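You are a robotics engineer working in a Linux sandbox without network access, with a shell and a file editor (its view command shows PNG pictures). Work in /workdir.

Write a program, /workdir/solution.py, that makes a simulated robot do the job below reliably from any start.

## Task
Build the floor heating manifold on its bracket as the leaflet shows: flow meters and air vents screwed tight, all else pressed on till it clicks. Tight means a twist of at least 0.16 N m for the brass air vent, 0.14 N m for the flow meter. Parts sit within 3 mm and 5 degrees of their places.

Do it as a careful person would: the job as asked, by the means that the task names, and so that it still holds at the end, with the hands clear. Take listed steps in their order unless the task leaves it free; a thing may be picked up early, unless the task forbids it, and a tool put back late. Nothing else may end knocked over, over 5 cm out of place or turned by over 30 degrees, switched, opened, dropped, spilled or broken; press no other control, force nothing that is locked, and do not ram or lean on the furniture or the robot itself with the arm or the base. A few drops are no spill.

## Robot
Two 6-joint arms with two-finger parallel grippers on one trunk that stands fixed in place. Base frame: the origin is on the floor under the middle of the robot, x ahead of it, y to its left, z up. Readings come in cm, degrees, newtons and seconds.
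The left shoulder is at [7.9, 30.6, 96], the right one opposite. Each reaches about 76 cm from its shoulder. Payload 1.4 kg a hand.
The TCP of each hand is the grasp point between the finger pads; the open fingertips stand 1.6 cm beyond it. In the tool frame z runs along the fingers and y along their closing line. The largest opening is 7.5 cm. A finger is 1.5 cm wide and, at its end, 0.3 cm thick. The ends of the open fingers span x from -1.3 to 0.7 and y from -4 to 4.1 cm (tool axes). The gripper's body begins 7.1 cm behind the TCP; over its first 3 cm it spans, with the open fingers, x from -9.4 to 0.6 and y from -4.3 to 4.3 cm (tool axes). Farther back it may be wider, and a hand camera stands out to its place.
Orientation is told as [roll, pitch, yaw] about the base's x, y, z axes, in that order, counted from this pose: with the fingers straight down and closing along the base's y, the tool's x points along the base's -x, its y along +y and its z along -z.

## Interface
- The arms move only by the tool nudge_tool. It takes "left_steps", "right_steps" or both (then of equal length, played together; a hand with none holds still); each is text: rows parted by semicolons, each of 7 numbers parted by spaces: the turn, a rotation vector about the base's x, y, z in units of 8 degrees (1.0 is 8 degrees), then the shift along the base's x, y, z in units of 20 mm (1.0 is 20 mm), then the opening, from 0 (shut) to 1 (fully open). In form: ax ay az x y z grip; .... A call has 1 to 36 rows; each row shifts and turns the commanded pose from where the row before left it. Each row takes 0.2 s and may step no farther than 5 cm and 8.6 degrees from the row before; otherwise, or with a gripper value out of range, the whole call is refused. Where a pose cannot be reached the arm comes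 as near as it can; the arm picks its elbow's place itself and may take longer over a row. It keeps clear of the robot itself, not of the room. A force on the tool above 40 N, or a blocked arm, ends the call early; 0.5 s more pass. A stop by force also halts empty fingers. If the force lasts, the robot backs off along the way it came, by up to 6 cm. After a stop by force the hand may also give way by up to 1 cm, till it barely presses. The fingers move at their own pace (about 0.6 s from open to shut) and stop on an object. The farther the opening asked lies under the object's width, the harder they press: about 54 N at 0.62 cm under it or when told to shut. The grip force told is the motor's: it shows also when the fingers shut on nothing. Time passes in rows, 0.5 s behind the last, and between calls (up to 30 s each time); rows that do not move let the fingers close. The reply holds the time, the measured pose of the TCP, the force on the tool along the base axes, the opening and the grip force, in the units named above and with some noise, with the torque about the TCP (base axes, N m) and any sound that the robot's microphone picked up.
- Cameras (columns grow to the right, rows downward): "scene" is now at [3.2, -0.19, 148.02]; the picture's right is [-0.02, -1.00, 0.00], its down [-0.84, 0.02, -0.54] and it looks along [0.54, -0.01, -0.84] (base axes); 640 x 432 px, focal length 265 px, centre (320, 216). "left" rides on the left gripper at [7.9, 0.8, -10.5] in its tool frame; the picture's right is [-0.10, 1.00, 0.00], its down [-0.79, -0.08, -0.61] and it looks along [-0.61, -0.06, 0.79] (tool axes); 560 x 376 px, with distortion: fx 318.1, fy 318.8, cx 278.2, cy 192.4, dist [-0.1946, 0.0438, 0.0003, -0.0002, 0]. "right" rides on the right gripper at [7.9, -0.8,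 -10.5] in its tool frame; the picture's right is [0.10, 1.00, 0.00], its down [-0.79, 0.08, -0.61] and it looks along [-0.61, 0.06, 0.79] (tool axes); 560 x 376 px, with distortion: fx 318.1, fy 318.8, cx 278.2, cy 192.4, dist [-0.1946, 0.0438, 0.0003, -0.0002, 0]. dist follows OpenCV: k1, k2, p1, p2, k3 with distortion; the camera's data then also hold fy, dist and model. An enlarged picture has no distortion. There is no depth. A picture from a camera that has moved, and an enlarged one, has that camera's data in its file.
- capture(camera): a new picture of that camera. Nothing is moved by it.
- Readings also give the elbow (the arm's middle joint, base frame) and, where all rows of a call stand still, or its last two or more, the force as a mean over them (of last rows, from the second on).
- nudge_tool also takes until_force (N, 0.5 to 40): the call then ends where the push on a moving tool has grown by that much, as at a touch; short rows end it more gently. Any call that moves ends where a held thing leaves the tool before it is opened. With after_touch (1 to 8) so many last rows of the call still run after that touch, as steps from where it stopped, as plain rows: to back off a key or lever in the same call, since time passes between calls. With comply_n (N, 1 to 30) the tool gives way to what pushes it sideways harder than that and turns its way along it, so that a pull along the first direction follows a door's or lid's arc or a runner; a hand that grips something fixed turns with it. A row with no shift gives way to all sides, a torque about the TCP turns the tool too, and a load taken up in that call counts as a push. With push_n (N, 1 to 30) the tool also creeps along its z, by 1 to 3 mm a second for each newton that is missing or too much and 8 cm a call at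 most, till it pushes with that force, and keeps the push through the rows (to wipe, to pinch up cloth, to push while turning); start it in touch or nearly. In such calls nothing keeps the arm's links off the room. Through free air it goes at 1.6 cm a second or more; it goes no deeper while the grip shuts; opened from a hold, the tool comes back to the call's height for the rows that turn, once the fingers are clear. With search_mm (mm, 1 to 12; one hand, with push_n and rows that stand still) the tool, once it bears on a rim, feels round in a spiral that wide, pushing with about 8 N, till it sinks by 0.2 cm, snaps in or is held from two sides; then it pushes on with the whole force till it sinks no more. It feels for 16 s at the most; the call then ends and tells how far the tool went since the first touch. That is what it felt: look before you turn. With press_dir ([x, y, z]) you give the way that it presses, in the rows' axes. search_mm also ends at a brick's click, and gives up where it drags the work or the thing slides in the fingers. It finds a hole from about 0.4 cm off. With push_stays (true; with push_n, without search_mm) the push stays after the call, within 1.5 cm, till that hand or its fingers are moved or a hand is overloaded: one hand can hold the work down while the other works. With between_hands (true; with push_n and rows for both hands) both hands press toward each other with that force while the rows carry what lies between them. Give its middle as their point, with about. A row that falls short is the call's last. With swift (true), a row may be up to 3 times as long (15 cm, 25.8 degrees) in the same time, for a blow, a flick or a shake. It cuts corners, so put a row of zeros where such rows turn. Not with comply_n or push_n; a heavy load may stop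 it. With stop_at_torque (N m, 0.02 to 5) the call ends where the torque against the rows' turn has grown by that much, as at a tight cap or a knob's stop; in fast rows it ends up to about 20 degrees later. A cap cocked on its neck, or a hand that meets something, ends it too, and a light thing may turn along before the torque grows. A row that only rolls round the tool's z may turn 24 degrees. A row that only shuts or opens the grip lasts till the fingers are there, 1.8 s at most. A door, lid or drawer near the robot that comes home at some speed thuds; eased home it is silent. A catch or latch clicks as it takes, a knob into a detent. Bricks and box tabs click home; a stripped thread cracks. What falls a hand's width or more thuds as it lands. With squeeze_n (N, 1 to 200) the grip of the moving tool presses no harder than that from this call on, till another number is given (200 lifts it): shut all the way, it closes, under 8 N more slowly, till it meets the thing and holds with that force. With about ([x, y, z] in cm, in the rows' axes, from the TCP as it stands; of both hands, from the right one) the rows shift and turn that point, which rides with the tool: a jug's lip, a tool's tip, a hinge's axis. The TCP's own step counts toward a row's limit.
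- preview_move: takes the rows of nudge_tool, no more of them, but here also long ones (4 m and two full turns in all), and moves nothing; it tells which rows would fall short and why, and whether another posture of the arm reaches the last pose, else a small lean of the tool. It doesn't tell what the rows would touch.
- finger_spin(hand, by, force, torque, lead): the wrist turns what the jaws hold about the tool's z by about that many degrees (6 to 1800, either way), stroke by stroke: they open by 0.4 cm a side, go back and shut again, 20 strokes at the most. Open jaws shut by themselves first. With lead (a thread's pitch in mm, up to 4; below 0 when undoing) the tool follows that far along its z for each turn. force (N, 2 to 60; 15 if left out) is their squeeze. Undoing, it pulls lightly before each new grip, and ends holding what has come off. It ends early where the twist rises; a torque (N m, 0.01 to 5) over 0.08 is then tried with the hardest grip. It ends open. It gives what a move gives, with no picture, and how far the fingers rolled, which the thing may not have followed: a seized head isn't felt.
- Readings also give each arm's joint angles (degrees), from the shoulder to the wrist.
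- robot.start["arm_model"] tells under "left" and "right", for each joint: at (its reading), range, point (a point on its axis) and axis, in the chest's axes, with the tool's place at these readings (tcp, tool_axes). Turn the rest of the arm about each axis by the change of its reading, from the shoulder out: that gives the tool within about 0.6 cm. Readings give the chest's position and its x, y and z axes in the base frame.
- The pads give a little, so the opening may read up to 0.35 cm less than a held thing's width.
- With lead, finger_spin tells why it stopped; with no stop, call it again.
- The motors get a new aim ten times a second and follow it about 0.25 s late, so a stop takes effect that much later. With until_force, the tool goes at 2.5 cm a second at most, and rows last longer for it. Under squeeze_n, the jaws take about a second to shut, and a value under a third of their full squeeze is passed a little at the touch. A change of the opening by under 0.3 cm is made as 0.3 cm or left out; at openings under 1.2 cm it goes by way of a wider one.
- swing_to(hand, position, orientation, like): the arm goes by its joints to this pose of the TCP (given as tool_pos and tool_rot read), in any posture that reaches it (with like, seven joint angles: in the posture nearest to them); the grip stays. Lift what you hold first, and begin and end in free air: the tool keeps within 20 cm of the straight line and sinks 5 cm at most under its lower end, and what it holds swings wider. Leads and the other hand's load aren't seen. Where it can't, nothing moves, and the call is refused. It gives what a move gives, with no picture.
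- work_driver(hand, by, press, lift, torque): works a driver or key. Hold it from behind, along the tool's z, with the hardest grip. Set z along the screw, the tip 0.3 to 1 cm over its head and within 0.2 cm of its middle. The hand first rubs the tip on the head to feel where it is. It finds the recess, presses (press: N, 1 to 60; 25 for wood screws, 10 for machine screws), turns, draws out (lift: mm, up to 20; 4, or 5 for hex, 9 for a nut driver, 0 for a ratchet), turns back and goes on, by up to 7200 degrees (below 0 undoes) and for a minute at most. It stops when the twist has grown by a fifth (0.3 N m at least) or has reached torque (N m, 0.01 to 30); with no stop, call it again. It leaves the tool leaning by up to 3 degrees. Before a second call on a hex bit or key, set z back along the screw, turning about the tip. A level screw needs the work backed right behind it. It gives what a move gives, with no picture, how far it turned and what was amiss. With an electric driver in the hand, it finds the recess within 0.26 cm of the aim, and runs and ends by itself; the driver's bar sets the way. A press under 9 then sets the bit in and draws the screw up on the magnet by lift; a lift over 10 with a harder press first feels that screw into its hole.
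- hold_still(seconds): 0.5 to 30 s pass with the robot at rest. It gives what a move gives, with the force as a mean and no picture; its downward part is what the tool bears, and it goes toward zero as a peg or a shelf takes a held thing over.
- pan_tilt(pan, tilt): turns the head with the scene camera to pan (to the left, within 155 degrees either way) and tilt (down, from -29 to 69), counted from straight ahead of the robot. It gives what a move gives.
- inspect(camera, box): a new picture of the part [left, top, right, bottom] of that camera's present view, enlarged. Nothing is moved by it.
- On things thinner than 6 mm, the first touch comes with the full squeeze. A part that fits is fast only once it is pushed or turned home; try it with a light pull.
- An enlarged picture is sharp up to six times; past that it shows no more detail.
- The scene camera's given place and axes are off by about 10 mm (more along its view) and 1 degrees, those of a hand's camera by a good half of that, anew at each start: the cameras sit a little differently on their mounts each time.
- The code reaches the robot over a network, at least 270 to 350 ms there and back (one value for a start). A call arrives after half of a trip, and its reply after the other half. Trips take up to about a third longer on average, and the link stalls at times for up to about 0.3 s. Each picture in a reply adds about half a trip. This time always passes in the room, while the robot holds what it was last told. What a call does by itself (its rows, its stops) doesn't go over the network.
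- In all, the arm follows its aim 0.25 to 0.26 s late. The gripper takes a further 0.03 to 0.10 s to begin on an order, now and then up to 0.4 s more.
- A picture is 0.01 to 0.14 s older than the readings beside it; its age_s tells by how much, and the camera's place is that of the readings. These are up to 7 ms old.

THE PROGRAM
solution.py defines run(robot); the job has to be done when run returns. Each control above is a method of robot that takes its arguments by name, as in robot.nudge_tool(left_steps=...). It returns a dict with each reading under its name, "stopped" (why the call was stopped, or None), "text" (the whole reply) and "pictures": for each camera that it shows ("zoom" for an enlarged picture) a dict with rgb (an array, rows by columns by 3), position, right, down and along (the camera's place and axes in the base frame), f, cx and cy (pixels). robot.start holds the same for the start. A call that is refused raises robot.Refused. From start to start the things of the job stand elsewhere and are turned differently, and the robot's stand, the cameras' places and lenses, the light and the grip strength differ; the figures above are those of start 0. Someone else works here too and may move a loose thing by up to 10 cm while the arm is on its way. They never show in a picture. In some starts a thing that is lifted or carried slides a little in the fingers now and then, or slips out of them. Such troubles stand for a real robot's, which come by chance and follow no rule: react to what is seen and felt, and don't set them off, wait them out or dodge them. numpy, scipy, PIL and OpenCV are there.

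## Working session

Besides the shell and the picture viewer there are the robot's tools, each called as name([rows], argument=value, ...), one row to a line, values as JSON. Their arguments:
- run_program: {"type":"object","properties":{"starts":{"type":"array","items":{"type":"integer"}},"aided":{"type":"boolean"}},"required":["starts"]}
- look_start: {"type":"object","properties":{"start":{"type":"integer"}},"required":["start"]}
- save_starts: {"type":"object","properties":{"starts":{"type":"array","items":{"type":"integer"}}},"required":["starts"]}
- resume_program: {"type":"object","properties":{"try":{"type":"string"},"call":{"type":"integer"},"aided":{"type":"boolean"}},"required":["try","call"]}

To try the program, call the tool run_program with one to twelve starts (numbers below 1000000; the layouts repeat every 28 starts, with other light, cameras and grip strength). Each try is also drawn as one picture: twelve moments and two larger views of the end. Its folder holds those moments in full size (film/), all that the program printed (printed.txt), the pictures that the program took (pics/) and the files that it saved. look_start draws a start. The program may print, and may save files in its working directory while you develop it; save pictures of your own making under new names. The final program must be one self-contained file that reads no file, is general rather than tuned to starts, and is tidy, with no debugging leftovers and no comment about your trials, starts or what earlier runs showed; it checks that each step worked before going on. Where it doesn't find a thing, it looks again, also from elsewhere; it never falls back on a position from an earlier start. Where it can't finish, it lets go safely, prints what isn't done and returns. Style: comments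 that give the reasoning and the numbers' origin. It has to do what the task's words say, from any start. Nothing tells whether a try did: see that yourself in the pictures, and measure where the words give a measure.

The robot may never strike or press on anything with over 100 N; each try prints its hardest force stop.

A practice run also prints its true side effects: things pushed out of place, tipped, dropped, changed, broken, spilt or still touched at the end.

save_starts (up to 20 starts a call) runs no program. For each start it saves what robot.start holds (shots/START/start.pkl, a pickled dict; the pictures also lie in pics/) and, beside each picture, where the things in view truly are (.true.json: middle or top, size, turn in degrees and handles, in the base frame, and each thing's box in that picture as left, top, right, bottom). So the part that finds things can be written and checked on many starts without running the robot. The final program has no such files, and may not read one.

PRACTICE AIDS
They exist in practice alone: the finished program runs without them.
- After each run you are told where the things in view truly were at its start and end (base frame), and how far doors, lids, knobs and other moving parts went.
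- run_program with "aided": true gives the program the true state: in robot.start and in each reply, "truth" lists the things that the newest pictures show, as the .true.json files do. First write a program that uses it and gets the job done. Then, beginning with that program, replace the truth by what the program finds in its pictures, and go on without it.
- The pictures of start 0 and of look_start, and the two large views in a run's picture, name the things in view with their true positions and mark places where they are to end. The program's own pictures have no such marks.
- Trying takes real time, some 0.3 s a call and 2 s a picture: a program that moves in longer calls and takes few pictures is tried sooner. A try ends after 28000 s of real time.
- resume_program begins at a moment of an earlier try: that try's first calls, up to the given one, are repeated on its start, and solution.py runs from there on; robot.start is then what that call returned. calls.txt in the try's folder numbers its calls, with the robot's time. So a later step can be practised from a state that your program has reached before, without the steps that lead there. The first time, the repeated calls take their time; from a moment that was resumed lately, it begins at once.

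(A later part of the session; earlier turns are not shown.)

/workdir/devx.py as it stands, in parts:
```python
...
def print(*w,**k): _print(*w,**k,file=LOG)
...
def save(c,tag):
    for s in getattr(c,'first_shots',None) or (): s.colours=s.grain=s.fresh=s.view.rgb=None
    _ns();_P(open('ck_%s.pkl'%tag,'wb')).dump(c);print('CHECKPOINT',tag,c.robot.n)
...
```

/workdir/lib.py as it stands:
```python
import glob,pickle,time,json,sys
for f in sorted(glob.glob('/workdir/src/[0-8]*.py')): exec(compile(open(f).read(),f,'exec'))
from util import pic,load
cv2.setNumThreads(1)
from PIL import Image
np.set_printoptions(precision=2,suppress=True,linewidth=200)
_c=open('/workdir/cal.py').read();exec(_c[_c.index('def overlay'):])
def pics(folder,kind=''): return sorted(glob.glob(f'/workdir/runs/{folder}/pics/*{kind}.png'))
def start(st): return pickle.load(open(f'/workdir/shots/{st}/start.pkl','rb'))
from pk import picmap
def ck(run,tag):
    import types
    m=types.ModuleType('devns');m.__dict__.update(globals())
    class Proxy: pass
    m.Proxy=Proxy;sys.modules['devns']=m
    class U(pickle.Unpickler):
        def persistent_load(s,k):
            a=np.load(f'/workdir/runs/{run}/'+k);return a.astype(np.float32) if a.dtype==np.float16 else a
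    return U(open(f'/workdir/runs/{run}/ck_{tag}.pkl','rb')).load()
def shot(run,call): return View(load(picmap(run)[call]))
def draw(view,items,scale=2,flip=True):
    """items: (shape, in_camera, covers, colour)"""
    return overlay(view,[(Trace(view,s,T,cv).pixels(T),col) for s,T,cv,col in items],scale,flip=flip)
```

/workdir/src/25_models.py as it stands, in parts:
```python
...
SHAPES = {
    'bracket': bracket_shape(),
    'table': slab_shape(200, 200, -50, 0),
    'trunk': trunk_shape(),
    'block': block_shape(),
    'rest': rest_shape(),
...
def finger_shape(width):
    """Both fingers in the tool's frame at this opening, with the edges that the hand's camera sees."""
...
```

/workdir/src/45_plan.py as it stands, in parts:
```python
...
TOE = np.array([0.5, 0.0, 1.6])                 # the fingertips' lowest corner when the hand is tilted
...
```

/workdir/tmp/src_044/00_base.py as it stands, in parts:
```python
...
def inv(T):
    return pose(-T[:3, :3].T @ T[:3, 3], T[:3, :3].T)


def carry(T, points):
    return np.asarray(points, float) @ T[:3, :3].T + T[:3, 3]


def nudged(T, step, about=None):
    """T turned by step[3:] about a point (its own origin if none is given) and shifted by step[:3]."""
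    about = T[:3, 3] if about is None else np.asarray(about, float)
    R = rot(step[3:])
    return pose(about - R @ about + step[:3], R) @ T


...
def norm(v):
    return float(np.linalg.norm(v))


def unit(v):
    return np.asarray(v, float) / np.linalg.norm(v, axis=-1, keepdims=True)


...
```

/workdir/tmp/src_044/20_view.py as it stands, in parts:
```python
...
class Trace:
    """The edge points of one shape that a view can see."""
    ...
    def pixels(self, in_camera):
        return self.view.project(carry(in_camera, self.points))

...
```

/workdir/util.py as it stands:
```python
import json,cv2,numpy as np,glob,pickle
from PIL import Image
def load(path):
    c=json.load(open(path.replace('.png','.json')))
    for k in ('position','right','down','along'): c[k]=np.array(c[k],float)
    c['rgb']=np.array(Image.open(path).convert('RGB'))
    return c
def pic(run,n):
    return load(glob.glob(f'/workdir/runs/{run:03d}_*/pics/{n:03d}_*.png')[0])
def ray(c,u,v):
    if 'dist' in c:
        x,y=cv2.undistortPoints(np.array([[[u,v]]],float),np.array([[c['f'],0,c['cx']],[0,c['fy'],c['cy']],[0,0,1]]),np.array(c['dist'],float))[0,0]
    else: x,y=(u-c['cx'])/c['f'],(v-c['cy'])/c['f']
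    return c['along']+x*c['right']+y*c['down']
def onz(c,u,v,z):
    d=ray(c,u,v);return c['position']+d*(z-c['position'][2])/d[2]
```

```bash
cd /workdir && tail -8 runs/045_start9/log.txt | cut -c1-200; cat > t62.py <<'E'
exec(open('lib.py').read())
for run in sys.argv[1:]:
    print('#',run);log=open(f'runs/{run}/log.txt').read().split('\n')
    for L in pickle.load(open(f'runs/{run}/looks.pkl','rb')):
        if L['held'] and L['held'][0]=='valve head':
            P=(L['seen'][0] if L['seen'] else L['T'])@L['held'][1]
            ts=sorted([t for t in L['truth'] if 'valve head' in t['name']],key=lambda t:norm(np.array(t['centre'])-P[:3,3]))[:1]
            way=unit(L['T'][:3,2]*[1,1,0]);t=ts[0]
            print(L['call'],'g' if L['give'] else 'a','truth',t['centre'],t['tilt'],'mine',carry(P,[0,0,2.7]),'fwd %.1f'%np.degrees(P[:3,2]@way),'F %.0f/%.0f'%(L['force']@way,L['force'][2]))
E
OMP_NUM_THREADS=1 python t62.py 045_start12 045_start4 045_start28
```

```text
   [117] SAID ["left joints allow a turn about the tool's z of: [120.0, -130.0]"]
   [118] SAID ["right joints allow a turn about the tool's z of: [120.0, -130.0]"]
[119 268]   thing valve head 0.53 238 [-2.09 -1.85  0.   -0.07  0.04 -0.  ]
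   [120] SAID ["right joints allow a turn about the tool's z of: [120.0, -120.0]"]
[121 272]   thing valve head 0.45 285 [ 0.04 -0.09 -0.   -0.02  0.    0.  ]
   [122] SAID ["right joints allow a turn about the tool's z of: [120.0, -120.0]"]
   [123] SAID ["right joints allow a turn about the tool's z of: [120.0, -120.0]"]
[124 276]   thing valve head 0.37 461 [ 0.04  0.06 -0.   -0.02 -0.    0.  ]
# 045_start12
100 a truth [52.5, 4.1, 86.3] 1 mine [54.58  5.18 86.46] fwd -2.9 F -2/-1
103 a truth [52.7, 4.1, 86.4] 3 mine [54.79  5.18 86.51] fwd 0.0 F -0/-1
106 g truth [52.7, 4.1, 85.6] 3 mine [54.78  5.12 85.74] fwd -0.1 F -2/6
108 g truth [52.7, 4.1, 85.4] 4 mine [54.81  5.11 85.54] fwd 0.3 F 0/-1
135 a truth [52.6, -1.5, 86.3] 1 mine [54.6  -0.47 86.47] fwd -2.6 F 2/-1
137 a truth [52.8, -1.3, 86.5] 3 mine [54.82 -0.29 86.62] fwd -0.4 F -3/-1
140 g truth [52.6, -1.4, 85.6] 3 mine [54.7  -0.35 85.78] fwd 0.2 F -3/5
142 g truth [52.6, -1.4, 85.4] 4 mine [54.7  -0.35 85.59] fwd 0.4 F 3/-3
174 a truth [52.5, -7.2, 86.5] 0 mine [54.81 -6.04 86.48] fwd 0.0 F -0/0
176 a truth [52.5, -7.0, 86.4] 1 mine [54.77 -5.9  86.4 ] fwd 0.1 F -1/-0
179 g truth [52.5, -7.0, 85.7] 1 mine [54.76 -5.84 85.72] fwd 0.0 F -2/3
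181 g truth [52.5, -7.0, 85.7] 1 mine [54.78 -5.84 85.68] fwd 0.1 F 0/1
183 a truth [52.4, -7.0, 86.5] 1 mine [54.66 -5.9  86.47] fwd 0.1 F 0/-2
186 g truth [52.5, -7.0, 85.7] 0 mine [54.76 -5.86 85.74] fwd -0.3 F -2/3
188 g truth [52.5, -7.0, 85.7] 0 mine [54.75 -5.87 85.72] fwd -0.5 F 1/1
190 a truth [52.5, -6.9, 86.4] 1 mine [54.76 -5.77 86.41] fwd 0.1 F -0/-2
193 g truth [52.5, -6.9, 85.7] 1 mine [54.77 -5.8  85.68] fwd 0.2 F -2/4
195 g truth [52.5, -7.0, 85.7] 1 mine [54.76 -5.83 85.66] fwd -0.2 F 0/2
197 a truth [52.3, -7.2, 86.4] 1 mine [54.54 -6.05 86.4 ] fwd 0.2 F 1/-2
200 g truth [52.5, -7.0, 85.7] 1 mine [54.72 -5.93 85.72] fwd -0.4 F -1/2
202 g truth [52.4, -7.0, 85.7] 1 mine [54.72 -5.93 85.73] fwd -0.4 F 1/1
204 a truth [52.5, -6.7, 86.5] 1 mine [54.82 -5.53 86.5 ] fwd -0.1 F 0/-2
207 g truth [52.6, -6.7, 86.0] 1 mine [54.86 -5.54 86.04] fwd -0.6 F -3/8
209 g truth [52.5, -7.0, 85.5] 0 mine [54.76 -5.86 85.49] fwd 0.5 F -1/2
# 045_start4
95 a truth [52.4, 4.1, 86.2] 0 mine [51.73  4.48 86.33] fwd -3.4 F 3/-1
97 a truth [52.6, 4.1, 86.4] 3 mine [51.93  4.53 86.55] fwd -0.4 F -3/-1
100 g truth [52.7, 4.1, 85.5] 4 mine [52.01  4.46 85.6 ] fwd 0.2 F -3/5
127 a truth [52.5, -1.5, 86.3] 0 mine [51.97 -0.97 86.32] fwd -0.1 F 2/-1
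130 g truth [52.5, -1.5, 85.7] 0 mine [52.   -1.01 85.72] fwd 0.1 F -2/5
132 g truth [52.5, -1.5, 85.5] 0 mine [52.   -1.02 85.55] fwd 0.0 F 2/1
164 a truth [52.5, -7.3, 86.4] 0 mine [51.98 -6.86 86.42] fwd -1.2 F -2/-0
166 a truth [52.6, -7.1, 86.4] 1 mine [52.01 -6.69 86.45] fwd -0.1 F -2/-0
169 g truth [52.5, -7.0, 85.6] 1 mine [51.94 -6.6  85.65] fwd -1.6 F -4/7
171 g truth [52.5, -7.0, 85.4] 1 mine [51.95 -6.53 85.43] fwd -0.2 F 1/0
# 045_start28
94 a truth [52.4, -1.0, 86.4] 0 mine [53.4  -0.34 86.38] fwd 0.3 F -1/-0
96 a truth [52.4, -1.0, 86.4] 0 mine [53.4  -0.32 86.37] fwd 0.3 F 0/-0
99 g truth [52.5, -1.0, 85.7] 1 mine [53.48 -0.31 85.62] fwd -0.2 F -3/4
134 a truth [52.4, -6.6, 86.2] 0 mine [53.28 -6.   86.31] fwd -2.4 F 2/-1
136 a truth [52.7, -6.4, 86.4] 3 mine [53.54 -5.81 86.47] fwd -0.3 F -2/-1
139 g truth [52.6, -6.4, 85.6] 3 mine [53.48 -5.86 85.73] fwd -0.2 F -4/6
141 g truth [52.6, -6.4, 85.4] 3 mine [53.48 -5.86 85.53] fwd 0.0 F 2/0
169 a truth [52.5, -12.1, 86.3] 0 mine [ 53.5  -11.49  86.27] fwd -0.1 F -0/0
172 g truth [52.5, -12.0, 85.7] 0 mine [ 53.51 -11.4   85.65] fwd -0.1 F -3/4
```

```bash
cd /workdir && grep -E "plan|found valve" runs/045_start9/log.txt | tail -5 | cut -c1-150; grep -h "SLID" runs/045_start*/log.txt | cut -c1-120; cat t41.py | head -40; cat pk.py | tail -15
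```

```text
[21 40] found valve head 0.73 [ 40.08 -21.89] -0.0
[21 40] plan 1.19 left blue bar [54.55 24.55] 0.0 (3.9000000000000004, 0.2, 2.66) 40 -37.5 -37.5 -97.5
[52 124] plan 1.04 left red bar [55.51 32.5 ] 0.0 (3.35, 0.2, 2.56) 50 -60.0 -60.0 -67.5
[83 184] plan 0.78 left valve head [ 40.08 -21.89] 0.0 (3.0, 0.5, 4.0) 55 -37.5 -22.5 -105.0
[116 252] plan 0.56 right valve head [ 39.52 -41.13] 0.0 (3.0, 0.5, 4.0) 50 -15.0 22.5 0.0
[100 233]   held 0.74 0.8 SLID [-0.    0.   -0.22  0.12 -3.12 -0.12]
[135 306]   held 0.68 0.76 SLID [ 0.01 -0.01 -0.24 -0.23 -2.94  0.22]
[134 306]   held 0.67 0.76 SLID [ 0.02 -0.02 -0.2  -0.15 -2.54  0.08]
[95 225]   held 0.75 0.83 SLID [-0.03 -0.01 -0.25  0.25 -3.29 -0.38]
[164 356]   held 0.79 0.86 SLID [ 0.08 -0.01 -0.17 -0.08 -1.15  0.06]
[169 362]   held 0.77 0.85 SLID [-0.03  0.01  0.05 -0.15 -1.6   0.25]
# builds the data set of held looks with truth
from lib import *
N={'red bar':'red flow bar','blue bar':'blue return bar','collar':'red locking collar','air vent':'brass air vent','valve head':'white valve head'}
D=[]
for d in sorted(glob.glob('runs/03[1237]_start*')):
    run=d[5:]
    try: L=pickle.load(open(d+'/looks.pkl','rb'))
    except Exception: continue
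    cs=[t['centre'] for l in L[30:] for t in l['truth'] if t['name']=='blue return bar' and t['yaw']==-90]
    if not cs: continue
    x0,y0=np.median(cs,0)[:2];x0=47.5 if x0<50 else 52.5;y0=-6.5 if y0<-4 else -1.5;m=picmap(run);last=None
    for l in L:
        if not l['held'] or not l['seen'] or l['call'] not in m: continue
        name,hold=l['held'];W=pose([x0,y0,74])@inv(l['things'][0][1])
        T=W@l['seen'][0];P=T@hold;mid=carry(P,SHAPES[name].middle())
        ts=sorted([t for t in l['truth'] if t['name']==N.get(name,name)],key=lambda t:norm(np.array(t['centre'])-mid))[:1]
        if ts and norm(np.array(ts[0]['centre'])-mid)<2.2:
            D.append(dict(run=run,call=l['call'],file=m[l['call']],name=name,hold=hold,T=T,true=np.array(ts[0]['centre']),tilt=ts[0]['tilt'],mount=l['mount'],width=l['width'],give=l['give'],
               things=[(n,W@Q,f) for n,Q,f in l['things']]))
pickle.dump(D,open('tmp/held.pkl','wb'))
from collections import defaultdict
E=defaultdict(list)
for r in D:
    H=rot([0,0,np.degrees(np.arctan2(r['T'][1,2],r['T'][0,2]))]);E[r['name']].append((H.T@(carry(r['T']@r['hold'],SHAPES[r['name']].middle())-r['true']),r))
for n in E:
    e=np.array([x for x,_ in E[n]]);print(n,len(e),'median',np.median(e,0),'mad',1.48*np.median(abs(e-np.median(e,0)),0),'bad',sorted({(r['run'][1:3]+'.'+r['run'][9:]) for x,r in E[n] if norm(x)>.5}))
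    files=[f for f in sorted(glob.glob(f'/workdir/runs/{run}/pics/*.png'),key=lambda f:int(f.split('/')[-1].split('_')[0])) if not f.split('/')[-1].startswith('000')]
    return dict(zip(calls[-len(files):],files))
if __name__=='__main__':
    run,cols,scale=sys.argv[1],int(sys.argv[2]),float(sys.argv[3]);m=picmap(run);ims=[]
    for a in sys.argv[4:]:
        r=run
        if ':' in a: r,a=a.split(':');m=picmap(r)
        f=m[int(a)];im=np.array(Image.open(f).convert('RGB'))
        if 'left' in f or 'right' in f: im=im[::-1,::-1]
        im=cv2.resize(np.clip(im*1.25,0,255).astype(np.uint8),None,fx=scale,fy=scale,interpolation=cv2.INTER_AREA if scale<1 else cv2.INTER_CUBIC)
        cv2.putText(im,a,(4,16),0,.55,(255,255,0),2);ims.append(im)
    h=max(i.shape[0] for i in ims);w=max(i.shape[1] for i in ims)
    M=np.zeros((h*((len(ims)+cols-1)//cols),w*cols,3),np.uint8)
    for k,i in enumerate(ims): M[k//cols*h:k//cols*h+i.shape[0],k%cols*w:k%cols*w+i.shape[1]]=i
    Image.fromarray(M).save('/workdir/tmp/m.png')
```

```bash
cd /workdir && cat > t63.py <<'E'
exec(open('lib.py').read())
ims=[]
for run,call in (('045_start4',95),('045_start12',100)):
    L=[l for l in pickle.load(open(f'runs/{run}/looks.pkl','rb')) if l['call']==call][0]
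    v=shot(run,call);H=L['held'][1];x={95:[-0.03,-0.01,-0.25,0.25,-3.29,-0.38],100:[0,0,-.22,.12,-3.12,-.12]}[call]
    H0=nudged(H,-np.array(x),TOE);cv=[(finger_shape(L['width']),inv(L['mount']),0.1)]
    S=SHAPES['valve head'];px=Trace(v,S,inv(L['mount'])@H,cv).pixels(inv(L['mount'])@H);lo=(px.min(0)-25).astype(int).clip(0);hi=(px.max(0)+25).astype(int)
    for items in ([(H0,(255,0,0)),(H,(0,255,0))],[]):
        k=4;im=cv2.resize(np.clip(v.rgb*1.2,0,255).astype(np.uint8),None,fx=k,fy=k,interpolation=cv2.INTER_CUBIC)
        for P,col in items:
            for p in Trace(v,S,inv(L['mount'])@P,cv).pixels(inv(L['mount'])@P): cv2.circle(im,tuple(((p+.5)*k).astype(int)),2,col,-1)
        ims.append(cv2.resize(im[lo[1]*k:hi[1]*k,lo[0]*k:hi[0]*k][::-1,::-1],(440,540)))
Image.fromarray(np.hstack(ims)).save('tmp/m.png')
E
OMP_NUM_THREADS=1 python t63.py
```

```text
(no output)
```

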